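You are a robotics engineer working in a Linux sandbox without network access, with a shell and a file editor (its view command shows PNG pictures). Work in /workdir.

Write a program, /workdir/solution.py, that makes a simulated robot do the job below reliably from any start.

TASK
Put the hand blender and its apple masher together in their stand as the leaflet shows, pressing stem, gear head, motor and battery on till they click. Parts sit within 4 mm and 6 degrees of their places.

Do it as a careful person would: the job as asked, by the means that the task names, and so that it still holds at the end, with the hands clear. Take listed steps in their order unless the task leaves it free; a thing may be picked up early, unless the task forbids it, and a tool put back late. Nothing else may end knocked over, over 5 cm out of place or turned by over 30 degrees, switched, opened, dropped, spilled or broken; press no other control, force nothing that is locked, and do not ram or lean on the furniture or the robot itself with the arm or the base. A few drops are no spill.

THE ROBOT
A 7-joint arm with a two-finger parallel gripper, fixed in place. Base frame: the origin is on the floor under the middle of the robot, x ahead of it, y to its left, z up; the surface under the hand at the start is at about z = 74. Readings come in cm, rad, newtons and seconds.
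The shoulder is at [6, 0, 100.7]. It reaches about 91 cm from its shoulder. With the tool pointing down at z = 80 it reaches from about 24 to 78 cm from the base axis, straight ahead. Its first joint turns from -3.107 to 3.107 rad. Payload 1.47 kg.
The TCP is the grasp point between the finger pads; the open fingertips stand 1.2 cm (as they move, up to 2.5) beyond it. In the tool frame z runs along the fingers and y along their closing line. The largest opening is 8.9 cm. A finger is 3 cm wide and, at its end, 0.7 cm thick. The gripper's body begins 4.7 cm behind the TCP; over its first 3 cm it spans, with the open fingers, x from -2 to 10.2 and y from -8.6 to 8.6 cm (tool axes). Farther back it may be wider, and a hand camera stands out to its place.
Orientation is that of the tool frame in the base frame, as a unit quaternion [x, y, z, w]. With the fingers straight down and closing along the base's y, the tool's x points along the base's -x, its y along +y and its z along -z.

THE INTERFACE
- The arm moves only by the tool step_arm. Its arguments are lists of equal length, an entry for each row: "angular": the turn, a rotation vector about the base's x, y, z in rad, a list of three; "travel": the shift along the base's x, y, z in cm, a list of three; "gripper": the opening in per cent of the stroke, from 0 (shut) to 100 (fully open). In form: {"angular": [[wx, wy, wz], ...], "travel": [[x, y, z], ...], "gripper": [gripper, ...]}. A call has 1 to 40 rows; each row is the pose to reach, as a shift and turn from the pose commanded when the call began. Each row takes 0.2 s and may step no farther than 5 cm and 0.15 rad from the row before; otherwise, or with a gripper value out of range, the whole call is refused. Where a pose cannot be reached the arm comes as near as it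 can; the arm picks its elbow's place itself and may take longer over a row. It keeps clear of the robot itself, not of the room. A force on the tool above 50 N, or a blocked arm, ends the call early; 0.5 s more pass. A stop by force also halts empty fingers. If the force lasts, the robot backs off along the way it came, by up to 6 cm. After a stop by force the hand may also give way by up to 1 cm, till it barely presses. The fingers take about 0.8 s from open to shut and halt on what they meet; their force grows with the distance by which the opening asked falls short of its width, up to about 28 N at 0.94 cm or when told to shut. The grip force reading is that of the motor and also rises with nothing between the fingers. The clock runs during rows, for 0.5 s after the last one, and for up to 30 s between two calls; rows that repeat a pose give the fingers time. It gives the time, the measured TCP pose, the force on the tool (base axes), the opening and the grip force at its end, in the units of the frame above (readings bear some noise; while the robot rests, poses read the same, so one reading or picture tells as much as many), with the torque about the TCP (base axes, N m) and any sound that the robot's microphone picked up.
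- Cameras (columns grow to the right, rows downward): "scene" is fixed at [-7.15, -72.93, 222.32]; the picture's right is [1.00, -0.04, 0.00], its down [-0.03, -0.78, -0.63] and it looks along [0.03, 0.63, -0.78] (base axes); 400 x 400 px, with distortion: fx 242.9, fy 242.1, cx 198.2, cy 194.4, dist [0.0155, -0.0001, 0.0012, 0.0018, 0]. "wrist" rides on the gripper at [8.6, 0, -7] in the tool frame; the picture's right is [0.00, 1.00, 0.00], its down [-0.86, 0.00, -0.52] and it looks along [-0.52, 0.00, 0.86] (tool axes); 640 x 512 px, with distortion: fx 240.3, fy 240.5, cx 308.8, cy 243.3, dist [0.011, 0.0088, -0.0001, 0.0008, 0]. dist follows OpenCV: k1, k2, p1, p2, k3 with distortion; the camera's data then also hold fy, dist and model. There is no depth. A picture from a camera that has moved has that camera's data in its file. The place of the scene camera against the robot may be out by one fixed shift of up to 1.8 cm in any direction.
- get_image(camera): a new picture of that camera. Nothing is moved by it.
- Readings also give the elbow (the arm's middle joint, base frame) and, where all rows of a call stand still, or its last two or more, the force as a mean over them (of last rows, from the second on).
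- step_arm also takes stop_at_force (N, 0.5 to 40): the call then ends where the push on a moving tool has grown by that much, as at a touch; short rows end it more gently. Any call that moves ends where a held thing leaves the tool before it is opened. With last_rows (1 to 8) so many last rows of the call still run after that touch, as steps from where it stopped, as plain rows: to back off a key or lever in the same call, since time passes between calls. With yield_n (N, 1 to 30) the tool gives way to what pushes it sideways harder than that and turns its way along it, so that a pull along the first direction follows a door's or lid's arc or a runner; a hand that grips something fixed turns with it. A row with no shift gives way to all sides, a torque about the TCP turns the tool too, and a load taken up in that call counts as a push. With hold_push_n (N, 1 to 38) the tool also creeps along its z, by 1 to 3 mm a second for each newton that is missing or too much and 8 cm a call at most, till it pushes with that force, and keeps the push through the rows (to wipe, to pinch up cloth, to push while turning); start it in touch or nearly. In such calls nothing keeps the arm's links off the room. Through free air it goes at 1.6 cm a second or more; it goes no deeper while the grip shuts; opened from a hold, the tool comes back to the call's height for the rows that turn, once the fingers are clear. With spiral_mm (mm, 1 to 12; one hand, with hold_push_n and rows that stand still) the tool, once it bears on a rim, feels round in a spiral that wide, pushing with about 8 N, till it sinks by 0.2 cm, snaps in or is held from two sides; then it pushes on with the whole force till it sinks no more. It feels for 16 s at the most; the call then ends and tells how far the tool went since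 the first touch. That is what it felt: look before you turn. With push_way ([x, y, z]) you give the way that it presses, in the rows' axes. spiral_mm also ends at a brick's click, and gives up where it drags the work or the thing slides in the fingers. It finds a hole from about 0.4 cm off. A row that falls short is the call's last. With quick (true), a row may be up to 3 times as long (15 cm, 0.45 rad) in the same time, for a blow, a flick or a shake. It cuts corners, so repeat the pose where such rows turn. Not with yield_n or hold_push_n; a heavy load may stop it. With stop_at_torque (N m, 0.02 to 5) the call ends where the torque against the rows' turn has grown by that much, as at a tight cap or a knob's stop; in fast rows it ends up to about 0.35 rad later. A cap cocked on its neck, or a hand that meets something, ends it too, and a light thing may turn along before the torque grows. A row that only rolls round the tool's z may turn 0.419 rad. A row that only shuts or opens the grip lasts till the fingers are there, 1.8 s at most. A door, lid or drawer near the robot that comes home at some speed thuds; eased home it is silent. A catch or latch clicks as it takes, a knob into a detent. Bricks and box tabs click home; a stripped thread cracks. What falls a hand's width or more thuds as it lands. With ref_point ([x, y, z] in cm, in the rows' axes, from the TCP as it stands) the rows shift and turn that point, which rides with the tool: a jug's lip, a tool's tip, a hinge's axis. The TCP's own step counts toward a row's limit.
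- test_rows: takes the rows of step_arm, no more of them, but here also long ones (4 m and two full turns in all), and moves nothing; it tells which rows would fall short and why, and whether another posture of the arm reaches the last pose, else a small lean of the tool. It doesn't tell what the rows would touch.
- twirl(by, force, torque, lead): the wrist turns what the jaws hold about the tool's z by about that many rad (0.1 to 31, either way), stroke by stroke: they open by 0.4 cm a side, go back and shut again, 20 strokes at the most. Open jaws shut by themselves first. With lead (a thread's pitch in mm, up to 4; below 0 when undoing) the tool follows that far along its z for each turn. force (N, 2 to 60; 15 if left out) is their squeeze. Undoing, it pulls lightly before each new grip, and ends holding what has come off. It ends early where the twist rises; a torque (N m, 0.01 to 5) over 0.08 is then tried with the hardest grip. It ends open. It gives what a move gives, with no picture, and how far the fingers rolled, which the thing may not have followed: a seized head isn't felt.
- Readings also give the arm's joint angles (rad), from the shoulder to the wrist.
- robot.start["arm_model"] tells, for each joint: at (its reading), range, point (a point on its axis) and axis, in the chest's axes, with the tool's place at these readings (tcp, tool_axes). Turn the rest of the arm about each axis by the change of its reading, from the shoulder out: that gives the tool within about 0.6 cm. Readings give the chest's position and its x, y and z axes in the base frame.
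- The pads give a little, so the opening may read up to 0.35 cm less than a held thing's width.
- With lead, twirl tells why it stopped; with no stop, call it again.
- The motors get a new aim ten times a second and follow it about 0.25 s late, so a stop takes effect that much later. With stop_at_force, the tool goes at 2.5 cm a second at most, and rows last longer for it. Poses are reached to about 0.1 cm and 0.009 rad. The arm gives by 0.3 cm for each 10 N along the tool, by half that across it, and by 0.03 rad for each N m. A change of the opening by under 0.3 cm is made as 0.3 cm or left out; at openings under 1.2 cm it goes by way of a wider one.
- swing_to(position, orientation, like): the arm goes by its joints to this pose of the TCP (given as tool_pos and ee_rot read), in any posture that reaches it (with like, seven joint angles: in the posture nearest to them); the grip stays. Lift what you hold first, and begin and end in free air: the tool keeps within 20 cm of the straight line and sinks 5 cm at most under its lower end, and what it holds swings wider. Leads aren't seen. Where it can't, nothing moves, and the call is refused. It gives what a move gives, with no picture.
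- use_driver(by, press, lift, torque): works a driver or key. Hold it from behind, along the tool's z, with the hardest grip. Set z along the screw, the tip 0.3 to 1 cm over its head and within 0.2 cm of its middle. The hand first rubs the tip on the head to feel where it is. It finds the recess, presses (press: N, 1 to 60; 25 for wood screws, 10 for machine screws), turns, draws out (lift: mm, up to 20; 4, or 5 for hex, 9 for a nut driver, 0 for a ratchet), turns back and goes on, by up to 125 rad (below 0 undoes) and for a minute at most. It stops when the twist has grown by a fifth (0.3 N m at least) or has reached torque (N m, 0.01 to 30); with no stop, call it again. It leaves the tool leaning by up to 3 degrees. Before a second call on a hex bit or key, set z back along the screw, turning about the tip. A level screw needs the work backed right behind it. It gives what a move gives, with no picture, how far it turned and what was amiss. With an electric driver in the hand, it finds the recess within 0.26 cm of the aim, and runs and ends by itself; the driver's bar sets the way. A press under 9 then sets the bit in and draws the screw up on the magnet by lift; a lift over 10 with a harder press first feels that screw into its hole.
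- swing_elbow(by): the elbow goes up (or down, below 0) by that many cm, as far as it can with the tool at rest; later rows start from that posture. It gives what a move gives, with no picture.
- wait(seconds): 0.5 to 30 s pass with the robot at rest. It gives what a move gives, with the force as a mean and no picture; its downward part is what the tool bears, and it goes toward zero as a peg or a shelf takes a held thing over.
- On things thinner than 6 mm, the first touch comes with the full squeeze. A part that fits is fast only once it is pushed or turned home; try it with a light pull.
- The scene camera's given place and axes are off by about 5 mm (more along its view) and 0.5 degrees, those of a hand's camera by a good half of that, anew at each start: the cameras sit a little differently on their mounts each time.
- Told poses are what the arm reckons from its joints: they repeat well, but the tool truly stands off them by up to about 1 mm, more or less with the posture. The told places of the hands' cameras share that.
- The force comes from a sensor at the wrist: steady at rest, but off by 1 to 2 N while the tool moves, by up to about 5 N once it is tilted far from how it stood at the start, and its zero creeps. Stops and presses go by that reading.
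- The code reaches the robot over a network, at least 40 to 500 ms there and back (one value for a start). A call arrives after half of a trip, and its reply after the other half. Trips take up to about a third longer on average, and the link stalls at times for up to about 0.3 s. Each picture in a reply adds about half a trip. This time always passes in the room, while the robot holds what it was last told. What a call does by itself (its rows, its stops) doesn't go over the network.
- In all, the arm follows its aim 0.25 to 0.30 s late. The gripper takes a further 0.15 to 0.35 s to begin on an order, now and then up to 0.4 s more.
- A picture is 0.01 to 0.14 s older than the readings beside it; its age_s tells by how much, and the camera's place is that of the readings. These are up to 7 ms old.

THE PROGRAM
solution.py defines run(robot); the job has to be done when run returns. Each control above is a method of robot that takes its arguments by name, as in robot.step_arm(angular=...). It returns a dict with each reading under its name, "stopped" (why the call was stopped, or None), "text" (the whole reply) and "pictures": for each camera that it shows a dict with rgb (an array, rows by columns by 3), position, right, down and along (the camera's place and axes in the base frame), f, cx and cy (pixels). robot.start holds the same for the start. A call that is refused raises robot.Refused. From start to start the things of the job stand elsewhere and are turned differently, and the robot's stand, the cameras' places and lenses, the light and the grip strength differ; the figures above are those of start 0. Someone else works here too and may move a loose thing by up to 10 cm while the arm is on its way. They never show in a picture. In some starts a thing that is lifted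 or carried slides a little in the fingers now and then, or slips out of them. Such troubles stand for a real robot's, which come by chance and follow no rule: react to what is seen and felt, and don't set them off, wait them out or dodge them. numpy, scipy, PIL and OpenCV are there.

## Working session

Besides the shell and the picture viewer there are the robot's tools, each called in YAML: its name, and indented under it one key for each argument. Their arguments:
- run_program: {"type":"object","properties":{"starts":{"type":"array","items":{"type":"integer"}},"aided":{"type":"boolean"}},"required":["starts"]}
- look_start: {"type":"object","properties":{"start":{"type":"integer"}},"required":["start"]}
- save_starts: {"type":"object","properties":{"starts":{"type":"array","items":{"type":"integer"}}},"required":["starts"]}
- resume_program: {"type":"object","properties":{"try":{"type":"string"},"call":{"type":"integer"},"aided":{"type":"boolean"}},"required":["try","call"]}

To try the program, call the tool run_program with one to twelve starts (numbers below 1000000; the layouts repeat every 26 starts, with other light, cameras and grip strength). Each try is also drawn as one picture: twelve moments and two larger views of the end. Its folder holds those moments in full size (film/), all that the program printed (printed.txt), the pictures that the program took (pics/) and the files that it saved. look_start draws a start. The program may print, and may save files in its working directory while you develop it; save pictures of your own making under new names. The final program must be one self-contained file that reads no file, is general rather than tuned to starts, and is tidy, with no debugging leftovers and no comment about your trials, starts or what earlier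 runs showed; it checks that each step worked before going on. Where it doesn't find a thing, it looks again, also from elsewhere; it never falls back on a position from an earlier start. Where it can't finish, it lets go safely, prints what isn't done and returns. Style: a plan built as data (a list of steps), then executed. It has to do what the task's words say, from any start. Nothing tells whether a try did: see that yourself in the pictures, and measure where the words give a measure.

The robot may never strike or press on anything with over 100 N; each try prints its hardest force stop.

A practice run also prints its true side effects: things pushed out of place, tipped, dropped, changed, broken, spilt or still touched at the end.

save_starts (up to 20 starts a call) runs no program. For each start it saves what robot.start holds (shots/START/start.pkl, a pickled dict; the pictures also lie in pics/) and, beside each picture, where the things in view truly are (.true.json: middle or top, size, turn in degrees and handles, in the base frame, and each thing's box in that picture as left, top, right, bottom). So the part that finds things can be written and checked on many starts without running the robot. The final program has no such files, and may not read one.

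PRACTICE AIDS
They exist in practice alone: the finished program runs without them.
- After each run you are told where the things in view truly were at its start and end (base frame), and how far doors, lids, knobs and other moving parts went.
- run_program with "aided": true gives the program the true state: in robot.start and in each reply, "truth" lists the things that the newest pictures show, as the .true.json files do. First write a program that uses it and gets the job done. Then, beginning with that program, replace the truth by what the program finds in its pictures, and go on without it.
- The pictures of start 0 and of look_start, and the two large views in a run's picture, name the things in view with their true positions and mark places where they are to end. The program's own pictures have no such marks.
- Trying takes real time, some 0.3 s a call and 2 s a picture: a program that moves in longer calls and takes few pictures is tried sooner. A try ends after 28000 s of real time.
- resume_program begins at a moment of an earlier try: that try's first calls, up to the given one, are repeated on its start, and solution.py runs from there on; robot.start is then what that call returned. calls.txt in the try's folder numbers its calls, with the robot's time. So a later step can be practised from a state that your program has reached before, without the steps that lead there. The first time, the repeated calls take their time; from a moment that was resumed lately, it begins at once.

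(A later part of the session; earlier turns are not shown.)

```bash
cd /workdir && ls && wc -l src/*.py && cat src/g_job.py
```

```text
dev
pics
runs
shots
solution.py
src
start0
  255 src/a_shapes.py
  212 src/b_vision.py
  158 src/c_search.py
  249 src/d_arm.py
  147 src/e_scene.py
  189 src/f_grasps.py
  404 src/g_job.py
 1614 total


# ---------------------------------------------------------------- the job

@dataclass(frozen=True)
class Step:
    part: str
    onto: str
    seat: tuple  # where the part's underside ends, in the axes of what it goes onto
    depth: float  # how far it slides in after it could first catch on a rim
    slack: float = 0.0  # how far above its seat it may be let go
    clicks: bool = False


PLAN = [
    Step("cage", "stand", (BIG_RING, 0, PLATE), depth=1.2, slack=0.4),
    Step("paddle", "cage", (0, 0, 0.4), depth=3.2, slack=0.6),
    Step("stem", "cage", (0, 0, 3.0), depth=0.8, clicks=True),
    Step("first rod", "stem", (0, 0, 4.15), depth=7.15, slack=1.8),
    Step("gear head", "stem", (0, 0, 9.78), depth=2.9, clicks=True),
    Step("foot", "stand", (SMALL_RING, 0, PLATE), depth=2.4, slack=0.4),
    Step("second rod", "foot", (0, 0, 6.95), depth=7.15, slack=1.8),
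    Step("motor", "foot", (0, 0, 12.55), depth=2.9, clicks=True),
    Step("battery", "motor", (0, 0, 10.75), depth=1.5, clicks=True),
]

LANDMARKS = ["stand", "cage", "stem", "gear head", "holder"]
DOWNWARD = 30 * DEG  # the pitch at which the camera looks straight down
SURVEY = np.array([[x, y, z, heading * DEG, DOWNWARD] for x, y, z, heading in [
    (35, -18, 104, 0), (56, -20, 104, 0), (52, -12, 102, 90), (56, 22, 104, 0), (52, 16, 102, -90), (35, 20, 104, 0)]])
SECOND_SURVEY = np.array([[x, y, 99, heading * DEG, DOWNWARD] for x, y, heading in [
    (40, 34, 40), (60, 30, 60), (64, 2, 0), (42, 0, 0), (62, -28, -60), (40, -32, -40)]])
CRUISE = TABLE + 19  # the empty hand passes over every loose part at this height
# Presses to try in turn: the force, and the width in mm of a spiral that feels for the hole.
FIRM_PRESSES = [(18, 0), (28, 0), (28, 3), (36, 0)]
LIGHT_PRESSES = [(8, 0), (8, 3), (8, 0)]
ACTIONS_PER_STEP = 30


class Job:
    def __init__(self, robot):
        self.robot, self.arm, self.scene, self.mount = robot, Arm(robot), Scene(), Mount()
        self.held = self.grip = self.in_hand = None  # the held part's name, its grip and its pose in the tool's axes
        self.bound_for_seat = False  # or else for a free spot on the table
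        self.button_known = False
        self.failed_grasps = []
        self.misses = 0
        self.done = []

    # ------------------------------------------------------------ going and looking

    def riding_cloud(self):
        cloud = hand_cloud(round(self.arm.gap), round(self.arm.opening))
        return np.vstack([cloud, self.in_hand.cloud()]) if self.held else cloud

    def travel(self, goal):
        """Goes to a pose, over whatever is in the way."""
        arm, terrain, cloud = self.arm, self.scene.terrain(), self.riding_cloud()
        start = arm.pose
        far = np.linalg.norm((goal - start)[:2]) > 13
        pace, floor = (3.0, TABLE) if self.held else (4.0, CRUISE if far else min(start[2], goal[2]))
        plumb = [1, 1, 1, 1, 0]
        for stops in ([], [drawn_in(start, 58), drawn_in(goal, 58)], [drawn_in(p, 58) * plumb for p in (start, goal)]):
            route = terrain.route([start, *stops, goal], cloud, pace, floor)
            if np.isfinite(arm.strain(route[2:])).all():
                break
        arm.move(route, pace)

    def untwist(self):
        if self.arm.is_twisted():
            pose = drawn_in(self.arm.pose, 42)
            top = max(top_of(thing)[2] for thing in self.scene.others("leaflet"))
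            self.travel(np.r_[pose[:2], top + 14, pose[3], 0])
            self.arm.swing(self.arm.pose)

    def picture(self):
        reply = self.robot.get_image(camera="wrist")
        self.arm.listen(reply)
        return View(reply["pictures"]["wrist"], self.arm.gap, self.mount)

    def past_load(self, view):
        return view.without(self.arm.tool.absolute(self.in_hand)) if self.held else view

    def go_near(self, pose):
        """Goes to a pose in free air, or as close to it as the arm easily gets."""
        reaches = np.linalg.norm(pose[:2] - SHOULDER) - np.arange(0, 25, 1.5)
        poses = self.scene.terrain().above(np.array([drawn_in(pose, r) for r in reaches]), self.riding_cloud(), 1.5)
        self.travel(poses[np.isfinite(self.arm.strain(poses)).argmax()])

    def look_from(self, poses):
        views = []
        for pose in poses:
            self.go_near(pose)
            views.append(self.past_load(self.picture()))
        return views

    def around(self, point, height=TABLE + 21):
        """Three poses that show a point from different sides."""
        reach = np.clip(np.linalg.norm(point[:2] - SHOULDER), 30, 64)
        x, y = SHOULDER + reach * unit(point[:2] - SHOULDER)
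        headings = self.nearest_first(bearing(point) + np.array([-110, 0, 110]) * DEG)
        return [np.array([x, y, height, heading, 8 * DEG]) for heading in headings]

    def nearest_first(self, headings):
        """A rising sequence of headings, begun at the end that is nearer to the hand's own."""
        return headings if self.arm.pose[3] < headings.mean() else headings[::-1]

    def survey(self):
        """Finds the things, and from their pictures the camera's exact place on the hand."""
        arm, scene = self.arm, self.scene
        poses = SURVEY if arm.pose[1] < 0 else SURVEY[::-1]
        arm.move([raised(arm.pose, 108 - arm.pose[2])])
        arm.swing(raised(poses[0], 4))
        views = []
        for pose in poses:
            arm.move([pose, pose])
            views.append(self.picture())
        self.mount.table_hue = table_hue(views, *MIDDLE_PATCH)
        scene.find("leaflet", views, BACK_PATCH, least=GONE)
        for name in LANDMARKS:
            scene.find(name, views, TABLE_PATCH)
        fit(scene.others(), views, calibrate=True)
        for name in [*LANDMARKS, "motor", "battery", "paddle", "foot"]:
            if name not in scene.things and not scene.find(name, views, TABLE_PATCH):
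                self.seek(name)
        views += self.look_from(self.around(scene.things["stand"].pos, CRUISE))
        fit([thing for thing in scene.others() if thing.kind != "leaflet"], views, calibrate=True)
        for view in views:
            scene.note_bare_table(view)
        for name, place in RODS.items():
            scene.things[name] = scene.things["holder"].absolute(Thing("rod", np.array(place)))
            scene.carriers[name] = "holder"

    def seek(self, name, guesses=()):
        """Looks for a missing thing: around its last place, then all over the table."""
        scene, views = self.scene, []
        near = top_of(scene.things[name]) if name in scene.things else scene.last_seen.get(name, TABLE_MIDDLE)
        height = max(near[2] + 5, TABLE + 21)
        if not self.held:
            self.arm.opening = STROKE
        for poses, patch, least in [(self.around(near, height), patch_around(near, 20), 0.45),
                                    (SECOND_SURVEY, TABLE_PATCH, 0.4), (SURVEY, TABLE_PATCH, LIKELY)]:
            views = views[-6:] + self.look_from([raised(pose, max(height - pose[2], 0)) for pose in poses])
            scene.review(views, fallen=True)
            if scene.find(name, views, patch, True, least, guesses):
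                if scene.things[name].tilt > 45 * DEG:
                    self.look_at_both_ends(name)
                return
        raise Trouble(f"the {name} is nowhere to be seen")

    def look_at_both_ends(self, name):
        """Makes sure of the pose of a part that has fallen over."""
        top, axis = top_of(self.scene.things[name]), azimuth(self.scene.things[name].rot[:, 2])
        end = bearing(top) + wrap(axis - bearing(top) + np.pi / 2, np.pi) - np.pi / 2
        headings = self.nearest_first(end + np.array([0, 90, 180]) * DEG)
        views = self.look_from([np.r_[top + about_z(heading) @ [3, 0, 12], heading, 0] for heading in headings])
        self.scene.find(name, views, patch_around(top, 10), fallen=True)

    def view_from_above(self, point, pose):
        """Takes a picture with the tool turned as in pose and the camera over the point."""
        back = CAMERA[0] + 12 * min(np.sin(pose[4]), 0)
        self.go_near(np.r_[point[:2] - back * about_z(pose[3])[:2, 0], pose[2:]])
        return self.picture()

    def look_for_button(self):
        """Looks round the motor; turns its axes so that -y faces the button, and tells whether that is known."""
        scene, motor = self.scene, self.scene.things["motor"]
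        band = np.r_[motor.world(BUTTON_HEIGHT * UP)[:2], top_of(motor)[2]]
        self.arm.opening = STROKE
        for heading in self.nearest_first(bearing(band) + np.arange(-150, 151, 60) * DEG):
            views = self.look_from([np.r_[band + about_z(heading) @ [4, 0, 6], heading, 0]])
            self.relocate("motor", views)
            motor = scene.things["motor"]
            angle = button_angle(motor, views[0], scene.others("motor"))
            if angle is not None:
                break
        else:
            if motor.tilt < 60 * DEG:
                return False
            angle = azimuth(-motor.rot[2])  # it lies on its button
        motor.rot = motor.rot @ about_z(angle + np.pi / 2)
        return True

    def relocate(self, name, views):
        """Brings the place of a thing up to date from views that should show it."""
        scene = self.scene
        carrier = scene.carriers.get(name)
        if carrier == "stand" and scene.confirm(name, views):
            return
        if not (scene.track(carrier or name, views) and (not carrier or scene.confirm(name, views))):
            if name in self.done or scene.riders(name):
                self.seek(carrier or name)
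            else:
                scene.remove(name)
            raise Trouble(f"the {name} is not where it was")

    def seat_of(self, step):
        return Thing("seat", self.scene.things[step.onto].world(step.seat), self.scene.things["stand"].rot)

    # ------------------------------------------------------------ taking a part

    def choose_grasp(self, step):
        """A grasp with which the part can go straight to its seat, or else one to set it upright first."""
        scene, part, grasp = self.scene, self.scene.things[step.part], None
        planner = Planner(self.arm, scene.terrain(step.part))
        best_for = partial(planner.best_grasp, part, self.button_known, self.failed_grasps)
        if part.tilt < 30 * DEG or part.kind == "rod":
            grasp = best_for(partial(planner.seating, seat=self.seat_of(step), slack=step.slack), True)
        if not grasp:
            spots = planner.terrain.free_spots(centre_of(part), 3)
            grasp = best_for(partial(planner.setting_down, spots=spots), False)
        if not grasp:
            scene.remove(step.part)
            raise Trouble("the hand cannot get at it")
        return grasp

    def pick(self, step):
        """Looks at the part from above and from close by, then takes it."""
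        arm, scene, name = self.arm, self.scene, step.part
        self.untwist()
        self.button_known = name == "motor" and self.look_for_button()
        grasp, planned = self.choose_grasp(step), scene.things[name]

        def aim(views):
            self.relocate(name, views)
            part = scene.things[name]
            if np.linalg.norm(part.pos - planned.pos) > 1.2 or part.rot[:, 2] @ planned.rot[:, 2] < 0.97:
                raise Trouble("it has moved")
            poses = grasp_poses(part, grasp.grip)[0]
            return poses[distance(poses, grasp.pose + np.r_[part.pos - planned.pos, 0, 0]).argmin()]

        arm.opening = grasp.opening
        views = [self.view_from_above(centre_of(planned), raised(grasp.pose, max(CRUISE - grasp.pose[2], 6)))]
        scene.review(views)
        pose = aim(views)
        self.travel(raised(pose, max(top_of(planned)[2] + 3.5 - pose[2], 3)))
        views.append(self.picture())
        if scene.refit(name, scene.things[name], views[1:])[0] < GONE:
            raise Trouble("it has moved")
        pose = aim(views)
        if arm.lower((pose - arm.pose)[:3], pace=0.5) > 0.3:
            self.back_off(name, pose)
            raise Trouble("the fingers touched something on their way down")
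        arm.ease()
        in_hand = arm.tool.relative(scene.things[name])
        arm.set_fingers(0)
        if abs(arm.gap - grasp.grip.width + 0.05) > (0.4 if grasp.grip.firm else 0.3 * grasp.grip.width):
            arm.set_fingers(grasp.opening)
            self.back_off(name, pose)
            raise Trouble("the fingers did not close on it")
        scene.remove(name)
        self.held, self.grip, self.in_hand, arm.held_width = name, grasp.grip, clamped(in_hand), arm.gap
        self.bound_for_seat, self.misses = grasp.for_seat, 0

    def back_off(self, name, grasp):
        self.failed_grasps.append(grasp)
        self.scene.remove(name)
        self.arm.move([raised(self.arm.pose, 6)], pace=2.0)

    def check_hold(self, view):
        """Measures how the part sits in the fingers, and tells whether it has slid."""
        was, self.in_hand = self.in_hand, measure_hold(self.in_hand, self.grip, [view.relative_to(self.arm.tool)])
        return np.linalg.norm(self.in_hand.pos - was.pos) > 0.1

    # ------------------------------------------------------------ putting it down

    def line_up(self, step):
        """Brings the held part over its seat; tells how far above the seat it is to be let go."""
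        arm, scene = self.arm, self.scene
        for _ in range(4):
            seat = self.seat_of(step)
            planner = Planner(arm, scene.terrain())
            cost, heading, release = planner.seating(self.in_hand, self.grip, arm.pose, seat, step.slack)
            if not np.isfinite(cost):
                break
            pose = holding_poses(self.in_hand, seat.pos, [heading])[0]
            view = self.view_from_above(seat.pos, raised(pose, step.depth + 2))
            slid = self.check_hold(view)
            self.relocate(step.onto, [self.past_load(view)])
            place = self.seat_of(step).pos
            if slid or np.linalg.norm(place - seat.pos) > 1:
                continue
            pose = holding_poses(self.in_hand, place, [heading])[0]
            self.travel(raised(pose, step.depth + 0.8))
            if not self.check_hold(self.picture()):
                return release
        self.bound_for_seat = False
        raise Trouble("it cannot be lined up as it is held")

    def insert(self, step):
        """Lowers the held part into its seat, presses it home and lets go."""
        arm, scene = self.arm, self.scene
        release = self.line_up(step)
        seat = self.seat_of(step).pos

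        def to_go():
            return seat - arm.tool.world(self.in_hand.pos)

        def is_in():
            return arm.clicked if step.clicks else -to_go()[2] < step.slack + 0.3

        arm.lower(to_go() + (release or -0.3) * UP)
        for force, spiral in FIRM_PRESSES if step.clicks else LIGHT_PRESSES:
            if not is_in() and (not spiral or -to_go()[2] > 0.3):
                arm.press(force, spiral)
        arm.ease()
        if not is_in():
            self.misses += 1
            self.bound_for_seat = self.misses < 3
            arm.move([raised(arm.pose, step.depth + 1.5 + to_go()[2])], pace=1.0)
            raise Trouble("it does not go in")
        stand = scene.things["stand"]
        scene.put("stand", replace(stand, pos=stand.pos - to_go() * [1, 1, 0]))
        part = replace(stood_up(arm.tool.absolute(self.in_hand)), pos=self.seat_of(step).pos)
        self.let_go(TIGHT_PLAY)
        scene.put(step.part, part)
        if not scene.confirm(step.part, [self.picture()]) and not arm.clicked:
            scene.remove(step.part)
            raise Trouble("it does not look seated")

    def let_go(self, play):
        """Opens the fingers and lifts them off the part."""
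        arm, top = self.arm, top_of(self.arm.tool.absolute(self.in_hand))
        self.scene.last_seen[self.held], self.held = top, None
        arm.set_fingers(self.grip.gap(play))
        arm.move([raised(arm.pose, max(top[2] + 6 - arm.pose[2], 4))] * 2, pace=2.0)

    def is_home(self, step):
        """Whether the part was last seen in its place, and has clicked if it should."""
        part = self.scene.things[step.part]
        in_place = part.tilt < 4 * DEG and np.linalg.norm(part.pos - self.seat_of(step).pos) < 0.5
        return in_place and (self.arm.clicked or not step.clicks)

    def set_down(self):
        """Puts the held part on a free spot of the table, upright if that can be done."""
        arm, terrain = self.arm, self.scene.terrain()
        spots = terrain.free_spots(arm.pose[:3])
        self.travel(terrain.above(raised(arm.pose, 1)[None], self.riding_cloud())[0])
        self.check_hold(self.picture())
        for _ in range(3):
            cost, pose = Planner(arm, terrain).setting_down(self.in_hand, self.grip, arm.pose, spots)
            if not np.isfinite(cost):
                pose = np.r_[spots[0] - (self.riding_cloud() @ arm.tool.rot[2]).min() * UP, arm.angles]
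            self.travel(raised(pose, 2))
            if not self.check_hold(self.picture()):
                break
        arm.lower((pose - arm.pose)[:3] - UP, pace=0.3)
        arm.ease()
        self.let_go(AMPLE_PLAY)

    # ------------------------------------------------------------ the whole

    def advance(self, step):
        """Does the next thing that the step needs, in whatever state its part is."""
        scene, kind = self.scene, kind_of(step.part)
        if self.held and not self.arm.held_width:
            self.let_go(TIGHT_PLAY)
        elif step.onto not in scene.things:
            self.seek(step.onto)
        elif self.held and self.bound_for_seat:
            self.insert(step)
        elif self.held:
            self.set_down()
        elif step.part not in scene.things:
            seat = self.seat_of(step).pos
            self.seek(step.part, [Thing(kind, seat, about_z(yaw * DEG)) for yaw in YAWS.get(kind, [0])])
        elif not self.is_home(step):
            self.pick(step)
        else:
            scene.carriers[step.part] = "stand"
            self.done.append(step.part)

    def carry_out(self, step):
        self.arm.clicked, self.failed_grasps = False, []
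        for _ in range(ACTIONS_PER_STEP):
            try:
                self.advance(step)
            except Trouble as trouble:
                print(f"{step.part}: {trouble}")
            if step.part in self.done:
                return
        raise Trouble(f"The {step.part} could not be put in its place.")

    def withdraw(self):
        """Puts down what is still held and takes the hand away."""
        with suppress(Trouble):
            if self.held:
                self.set_down()
        with suppress(Trouble):
            pose = drawn_in(self.arm.pose, 30)
            self.go_near(np.r_[pose[:2], TABLE + 40, pose[3], 0])


def run(robot):
    job = Job(robot)
    try:
        job.survey()
        for step in PLAN:
            job.carry_out(step)
    except Trouble as trouble:
        print(trouble)
    job.withdraw()
    left = [f"{step.part} onto {step.onto}" for step in PLAN if step.part not in job.done]
    print("Not done: " + ", ".join(left) if left else "The blender and the masher are assembled.")
```

```bash
cd /workdir && cat src/e_scene.py src/f_grasps.py
```

```text
# ---------------------------------------------------------------- the scene

TABLE_PATCH = np.array([[24.0, -48.0], [88.0, 52.0]])
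MIDDLE_PATCH = np.array([[38.0, -20.0], [68.0, 28.0]])
TABLE_MIDDLE = np.r_[MIDDLE_PATCH.mean(0), TABLE]
BACK_PATCH = np.array([[55.0, -40.0], [110.0, 35.0]])
RODS = {"first rod": (3.0, 0, 0.5), "second rod": (-3.0, 0, 0.5)}  # their places in the holder
# The tilts, in degrees, at which a part comes to rest when it has fallen over.
FALLEN = {"cage": (90, 180), "paddle": (111, 180), "stem": (103,), "rod": (87,), "gear head": (90, 180),
          "foot": (95,), "motor": (90,), "battery": (90, 180)}
GONE, LIKELY, SURE = 0.15, 0.33, 0.55  # qualities of a match


def patch_around(point, radius):
    return point[:2] + np.array([[-radius], [radius]])


def right_way_round(part, views, others):
    """Of a part and the same turned end for end, the one that explains more of the edges in the views."""
    rot = part.rot @ about_y(np.pi) @ about_z(np.pi)
    twins = [replace(part), Thing(part.kind, centre_of(part) - rot @ middle_of(part.kind), rot)]
    for twin in twins:
        fit([twin], views, others, ANYHOW, reaches=(4, 3, 3, 2, 2, 2))
    best = max(twins, key=lambda twin: (edge_hits(twin, views, others) - 0.3).sum())
    return stood_up(best) if best.tilt < 3 * DEG else best


def kind_of(name):
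    return "rod" if name in RODS else name


def stood_up(thing):
    """The thing made plumb, and set on the table if it is about that low."""
    height = TABLE if thing.pos[2] < TABLE + 0.5 else thing.pos[2]
    return Thing(thing.kind, np.r_[centre_of(thing)[:2], height], about_z(azimuth(thing.rot[:, 0])))


def top_of(thing):
    return np.r_[centre_of(thing)[:2], thing.cloud()[:, 2].max()]


def centre_of(thing):
    return thing.world(middle_of(thing.kind))


class Scene:
    """What is known of the things on the table."""

    def __init__(self):
        self.things = {}  # by name; neither the held part nor those that are missing
        self.last_seen = {}  # where the tops of things were when they went missing
        self.carriers = {}  # for a part, the stand or holder that it sits in and moves with
        self.bare = np.zeros(MAP.shape[:2], bool)  # where no unknown thing covers the table

    def others(self, name=None):
        return [thing for key, thing in self.things.items() if key != name]

    def terrain(self, *without):
        clutter = widened(widened(self.bare, 1.0) == 0, 1.0)
        return Terrain([thing for name, thing in self.things.items() if name not in without], clutter)

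    def riders(self, name):
        return [rider for rider, carrier in self.carriers.items() if carrier == name]

    def put(self, name, thing):
        for rider in self.riders(name):
            self.things[rider] = thing.absolute(self.things[name].relative(self.things[rider]))
        self.things[name] = thing
        self.bare[cells(thing.cloud())] = True

    def remove(self, name):
        self.carriers.pop(name, None)
        self.last_seen[name] = top_of(self.things[name])
        return self.things.pop(name)

    def note_bare_table(self, view):
        where = view.index(view.project(MAP))
        self.bare |= view.clear[where] & (view.likeness[(*where, 0)] > 0.5)

    def refit(self, name, thing, views):
        thing = replace(thing)
        fit([thing], views, self.others(name))
        return quality(thing, views, self.others(name)), thing

    def confirm(self, name, views, least=LIKELY):
        """Refines the thing's pose, and tells whether the views bear it out."""
        match, thing = self.refit(name, self.things[name], views)
        if match >= least:
            self.put(name, thing)
        return match >= least

    def find(self, name, views, patch, fallen=False, least=LIKELY, guesses=()):
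        """Searches a patch of the table for the thing, and tells whether it is there."""
        kind, others, terrain = kind_of(name), self.others(name), self.terrain(name, *self.riders(name))

        def ranked(matches):
            return best_first(match for match in matches if terrain.could_bear(match[1]))

        def search_anyhow(poses, count):
            return [self.refit(name, stood_up(thing), views) if thing.tilt < 4 * DEG else (0.95 * match, thing)
                    for match, thing in search(kind, *poses, views, others, ANYHOW, count)]

        found = search(kind, *resting_poses(kind, patch), views, others) if kind != "rod" else []
        found += [self.refit(name, guess, views) for guess in [self.things.get(name), *guesses] if guess]
        if fallen and kind in FALLEN:
            found += search_anyhow(resting_poses(kind, patch, (0, *FALLEN[kind]), terrain.height), 6)
            for _, thing in ranked(found)[:2]:
                found += search_anyhow(tumbled_poses(kind, centre_of(thing)), 4)
        found = [thing for match, thing in ranked(found) if match >= least]
        if found:
            self.put(name, right_way_round(found[0], views, others) if fallen and kind in FALLEN else found[0])
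        return bool(found)

    def track(self, name, views):
        """Tells whether the thing is where it was or close by, and notes its place."""
        return self.confirm(name, views, SURE) or self.find(name, views, patch_around(self.things[name].pos, 12))

    def review(self, views, fallen=False):
        """Follows up the loose things that should be in plain sight but are not."""
        for name, thing in list(self.things.items()):
            outline = thin(thing.cloud(), 40)
            showing = [view for view in views if view.sees(outline, self.others(name)).mean() > 0.5]
            if name not in self.carriers and showing and self.refit(name, thing, showing)[0] < GONE:
                self.find(name, views, patch_around(centre_of(thing), 13), fallen)


BUTTON_HEIGHT, BAND_RADIUS = 8.3, 2.41


def button_angle(motor, view, others):
    """Where round its axis the view shows the motor's button, a light spot on a dark band; None if it does not."""
    angles = azimuth(motor.local(view.eye)) + np.arange(-50, 51) * DEG

    def lightness(size, radius):
        """The lightness round a circle on the band at each of the angles, and whether that is in sight."""
        across, up, _ = size * circle(12).T
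        around = angles[:, None] + across / BAND_RADIUS
        points = np.dstack([radius * np.cos(around), radius * np.sin(around), 0 * around + BUTTON_HEIGHT + up])
        points = motor.world(points)
        seen = view.sees(points.reshape(-1, 3), [motor, *others]).reshape(around.shape).mean(1) > 0.8
        return np.log(view.sample(view.project(points)).mean(2).clip(0) + 8), seen

    (spot, spot_seen), (band, band_seen) = lightness(0.65, BAND_RADIUS + 0.1), lightness(1.15, BAND_RADIUS)
    contrast = (spot.mean(1) - spot.std(1) - band.mean(1)) * (spot_seen & band_seen)
    return angles[contrast > 0.5 * contrast.max()].mean() if contrast.max() > 0.15 else None


# ---------------------------------------------------------------- grasps

@dataclass(frozen=True)
class Grip:
    height: float  # the place on the part's axis that the pads take
    width: float
    bite: float  # how far the fingertips should reach past that place
    cost: float = 0.0
    firm: bool = True  # whether it serves to seat the part, or only to move it

    def gap(self, play):
        return min(self.width + play, STROKE)


GRIPS = {
    "cage": [Grip(2.9, 8.0, 1.1), Grip(1.8, 8.0, 1.1, 2), Grip(0.8, 8.0, 1.1, 2)],
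    "paddle": [Grip(2.7, 1.8, 0.95), Grip(3.1, 1.8, 0.95, 2), Grip(0.7, 5.3, 0.5, 20, False)],
    "stem": [Grip(9.3, 3.8, 1.9), Grip(5.5, 3.25, 1.5, 15, False), Grip(0.8, 8.0, 1.1, 25, False)],
    "rod": [Grip(7.85, 1.36, 1.0), Grip(4.5, 0.66, 0.4, 20, False), Grip(1.5, 0.66, 0.4, 25, False)],
    "gear head": [Grip(3.2, 4.34, 1.6), Grip(1.4, 4.34, 1.6, 2)],
    "foot": [Grip(12.05, 4.18, 1.9), Grip(5.6, 2.35, 1.5, 15, False), Grip(0.8, 6.0, 1.5, 25, False)],
    "motor": [Grip(9.3, 4.82, 1.7), Grip(10.2, 4.82, 1.7, 2), Grip(5, 4.82, 1.7, 2), Grip(2, 4.82, 1.7, 15, False)],
    "battery": [Grip(3.0, 4.76, 1.4), Grip(1.4, 4.76, 1.4, 2)],
}
AMPLE_PLAY, TIGHT_PLAY = 2.0, 1.0  # of the open fingers round a part
# The leans, in degrees, from which the parts safely drop back on their bases.
RIGHTS_ITSELF = {"cage": 30, "paddle": 30, "stem": 12, "gear head": 18, "foot": 8, "motor": 8, "battery": 18}
# The turns, in degrees, after which the parts that are not round look the same again.
PERIODS = {"paddle": 120, "motor": 360}
PITCHES, UPRIGHT_PITCHES = np.arange(-70, 91, 10) * DEG, np.array([0, 15, 30, 40]) * DEG
SWINGS = np.r_[-88:-12:4, -12:12:1.5, 12:89:4] * DEG  # of a part between the pads


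@dataclass(frozen=True)
class Grasp:
    grip: Grip
    pose: np.ndarray
    opening: float
    for_seat: bool  # or else to set the part down elsewhere first


def headings_at(point, through):
    """Headings all round, one of them the given one, unwound to suit the arm at that point."""
    return bearing(point) + wrap(through - bearing(point) + np.arange(24) * 15 * DEG)


def tool_at(pose):
    return Thing("tool", pose[:3], attitude(pose))


def untouchable(kind, button_known):
    """The points of a part that the hand must stay off, with a guard over the motor's button."""
    points = thin(surface_of(kind)[0], 700)
    if kind != "motor":
        return points
    guard = (BAND_RADIUS + 0.3) * circle(72)
    if button_known:
        guard = guard[np.abs(azimuth(guard) + np.pi / 2) < 36 * DEG]
    return np.vstack([points] + [guard + (BUTTON_HEIGHT + z) * UP for z in (-1, 0, 1)])


def grasp_poses(part, grip):
    """The poses in which the tool might take the part, and what speaks against each."""
    if np.sin(part.tilt) < np.sin(8 * DEG):
        headings = headings_at(part.pos, bearing(part.pos) + 7 * DEG)
    else:
        headings = headings_at(part.pos, azimuth(part.rot[:, 2]))[::12]
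    pitches = UPRIGHT_PITCHES if part.tilt < 8 * DEG else PITCHES
    share, heading, pitch = np.array(list(product((1, 0.65, 0.4), headings, pitches))).T
    poses = np.c_[np.tile(part.world(grip.height * UP), (len(share), 1)), heading, pitch]
    poses[:, :3] -= attitude(poses)[:, :, 2] * (fingertip(grip.width) - share * grip.bite)[:, None]
    return poses, grip.cost + 8 * (1 - share)


def is_clean(in_hand, grip, button_known):
    """Whether nothing but the pads would touch a part that is held like this."""
    points = in_hand.world(untouchable(in_hand.kind, button_known))
    boxes = HAND + finger_boxes(grip.gap(0.3)) + finger_boxes(grip.gap(AMPLE_PLAY))
    return not any(box.contains(points + shift * UP).any() for box in boxes for shift in (0, -0.2))


def holding_poses(in_hand, place, headings, lean=0.0):
    """The tool's poses that bring the held part's underside to a place, its top leaning toward the heading."""
    pitch = wrap(np.arctan2(in_hand.rot[0, 2], -in_hand.rot[2, 2]) - lean)
    poses = np.c_[np.zeros((len(headings), 3)), headings, np.full(len(headings), pitch)]
    poses[:, :3] = place - attitude(poses) @ in_hand.pos
    return poses


class Planner:
    """Weighs the ways to take a part and to put it down."""

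    def __init__(self, arm, terrain):
        self.arm, self.terrain = arm, terrain

    def cost(self, poses, cloud, start):
        """What speaks against going to each of the poses from start."""
        cost = 0.25 * np.abs(poses[:, 3] - start[3]) + 2 * np.abs(poses[:, 4])
        cost[(poses[:, 4] < PITCHES[0]) | (poses[:, 4] > PITCHES[-1])] = np.inf
        for measure in (partial(self.terrain.tightness, cloud=cloud), self.arm.strain):
            left = np.isfinite(cost)
            if left.any():
                cost[left] += measure(poses[left])
        return cost

    def seating(self, in_hand, grip, start, seat, slack):
        """The cost, heading and height of release of the best way to bring the held part to its seat."""
        level = tool_at(holding_poses(in_hand, seat.pos, [0.0])[0]).absolute(in_hand)
        as_shown = azimuth(seat.rot[:, 0]) - azimuth(level.rot[:, 0])
        headings = headings_at(seat.pos, as_shown)
        poses = holding_poses(in_hand, seat.pos, headings)
        unlike = np.abs(wrap(headings - as_shown, PERIODS.get(in_hand.kind, 1) * DEG)) > DEG
        cloud = hand_cloud(grip.width, grip.gap(TIGHT_PLAY))
        options = []
        for height in spread(0, slack, 0.6):
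            cost = self.cost(raised(poses, height), cloud, start) + 4 * unlike + 3 * height
            options += zip(cost, headings, repeat(height))
        return min(options)

    def setting_down(self, in_hand, grip, start, spots):
        """The cost and pose of the best way to put the held part on the table: upright, or else lying handily."""
        kind, poses, penalties = in_hand.kind, [], []
        leans = {FALLEN[kind][0]: 25, 55: 60, **({0: 0, RIGHTS_ITSELF[kind]: 4} if kind in RIGHTS_ITSELF else {})}
        for (rank, spot), (lean, penalty), side in product(enumerate(spots), leans.items(), (1, -1)):
            headings, rot = headings_at(spot, bearing(spot))[::2], about_y(side * lean * DEG)
            shift = np.r_[-(rot @ middle_of(kind))[:2], -(surface_of(kind)[0] @ rot[2]).min() if lean else 0]
            poses.append(holding_poses(in_hand, spot + about_z(headings) @ shift, headings, side * lean * DEG))
            lengthwise = np.abs(np.cos(headings - bearing(spot))) * (lean > 45)
            penalties.append(penalty + 0.3 * rank + 5 * lengthwise)
        poses = np.vstack(poses)
        cost = self.cost(poses, hand_cloud(grip.width, grip.gap(AMPLE_PLAY)), start) + np.concatenate(penalties)
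        return cost.min(), poses[cost.argmin()]

    def best_grasp(self, part, button_known, failed, onward, for_seat):
        """The best grasp that is unlike the failed ones; onward gives the cost of putting the part down again."""
        candidates, options = [], []
        for grip in (grip for grip in GRIPS[part.kind] if grip.firm or not for_seat):
            poses, cost = grasp_poses(part, grip)
            cost = cost + sum(6 * np.exp(-(distance(poses, pose) / 5) ** 2) for pose in failed)
            gaps = np.array([grip.gap(AMPLE_PLAY), grip.gap(TIGHT_PLAY)])
            costs = np.array([self.cost(poses, hand_cloud(grip.width, gap), self.arm.pose) for gap in gaps]).T + [0, 4]
            candidates += zip(cost + costs.min(1), repeat(grip), poses, gaps[costs.argmin(1)])
        for cost, grip, pose, gap in sorted(candidates, key=itemgetter(0)):
            if cost >= min(map(itemgetter(0), options), default=np.inf) or len(options) > 60:
                break
            in_hand = tool_at(pose).relative(part)
            total = cost + onward(in_hand, grip, pose)[0] if is_clean(in_hand, grip, button_known) else np.inf
            if np.isfinite(total):
                options.append((total, Grasp(grip, pose, gap, for_seat)))
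        return min(options, key=itemgetter(0))[1] if options else None


def clamped(in_hand):
    """Where the closing pads bring a part: its axis goes into the plane midway between them."""
    axis = in_hand.rot[:, 2]
    flat = unit(axis * [1, 0, 1])
    return Thing(in_hand.kind, in_hand.pos * [1, 0, 1], turn(np.cross(axis, flat)) @ in_hand.rot)


def measure_hold(was, grip, views):
    """The pose of a held part in the tool's axes: as it was, unless the views show that it has slid or swung."""
    pads = (fingertip(grip.width) - grip.bite) * UP

    def settled(pos, rot):
        # Short steps keep the fit from wandering along the line of sight, where one picture says little.
        thing = Thing(was.kind, pos, rot)
        for reach in (3, 3, 3, 2, 2, 2):
            fit([thing], views, doubt=(0.02, 0.02, 0.04, 2e-3, 0.004, 0.02), reaches=[reach], pivot=pads)
        return agreement(thing, views), thing

    def slid():
        return [settled(was.pos + z * down, was.rot) for z in spread(-0.9, 2.4, 0.3)]

    def swung(shifts):
        x, z, swing = np.array(list(product(shifts, spread(-1, 2.5, 0.25), SWINGS))).T
        pos, rot = about_y(swing) @ (was.pos - pads) + pads + np.c_[x, 0 * x, z], about_y(swing) @ was.rot
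        return [settled(pos[i], rot[i]) for i in np.argsort(-resemblance(was.kind, pos, rot, views))[:9:3]]

    down = was.rot[:, 2] * np.sign(was.rot[2, 2])
    match, now = settled(was.pos, was.rot)[0], was
    for explain, enough, margin in [(slid, 0.7, 0.08), (partial(swung, [0]), 0.5, 0.13),
                                    (partial(swung, [-0.8, -0.4, 0.4, 0.8]), 0.4, 0.15)]:
        if match < enough:
            other = best_of(explain())
            if other[0] > max(match + margin, 0.4):
                match, now = other
    return now
```

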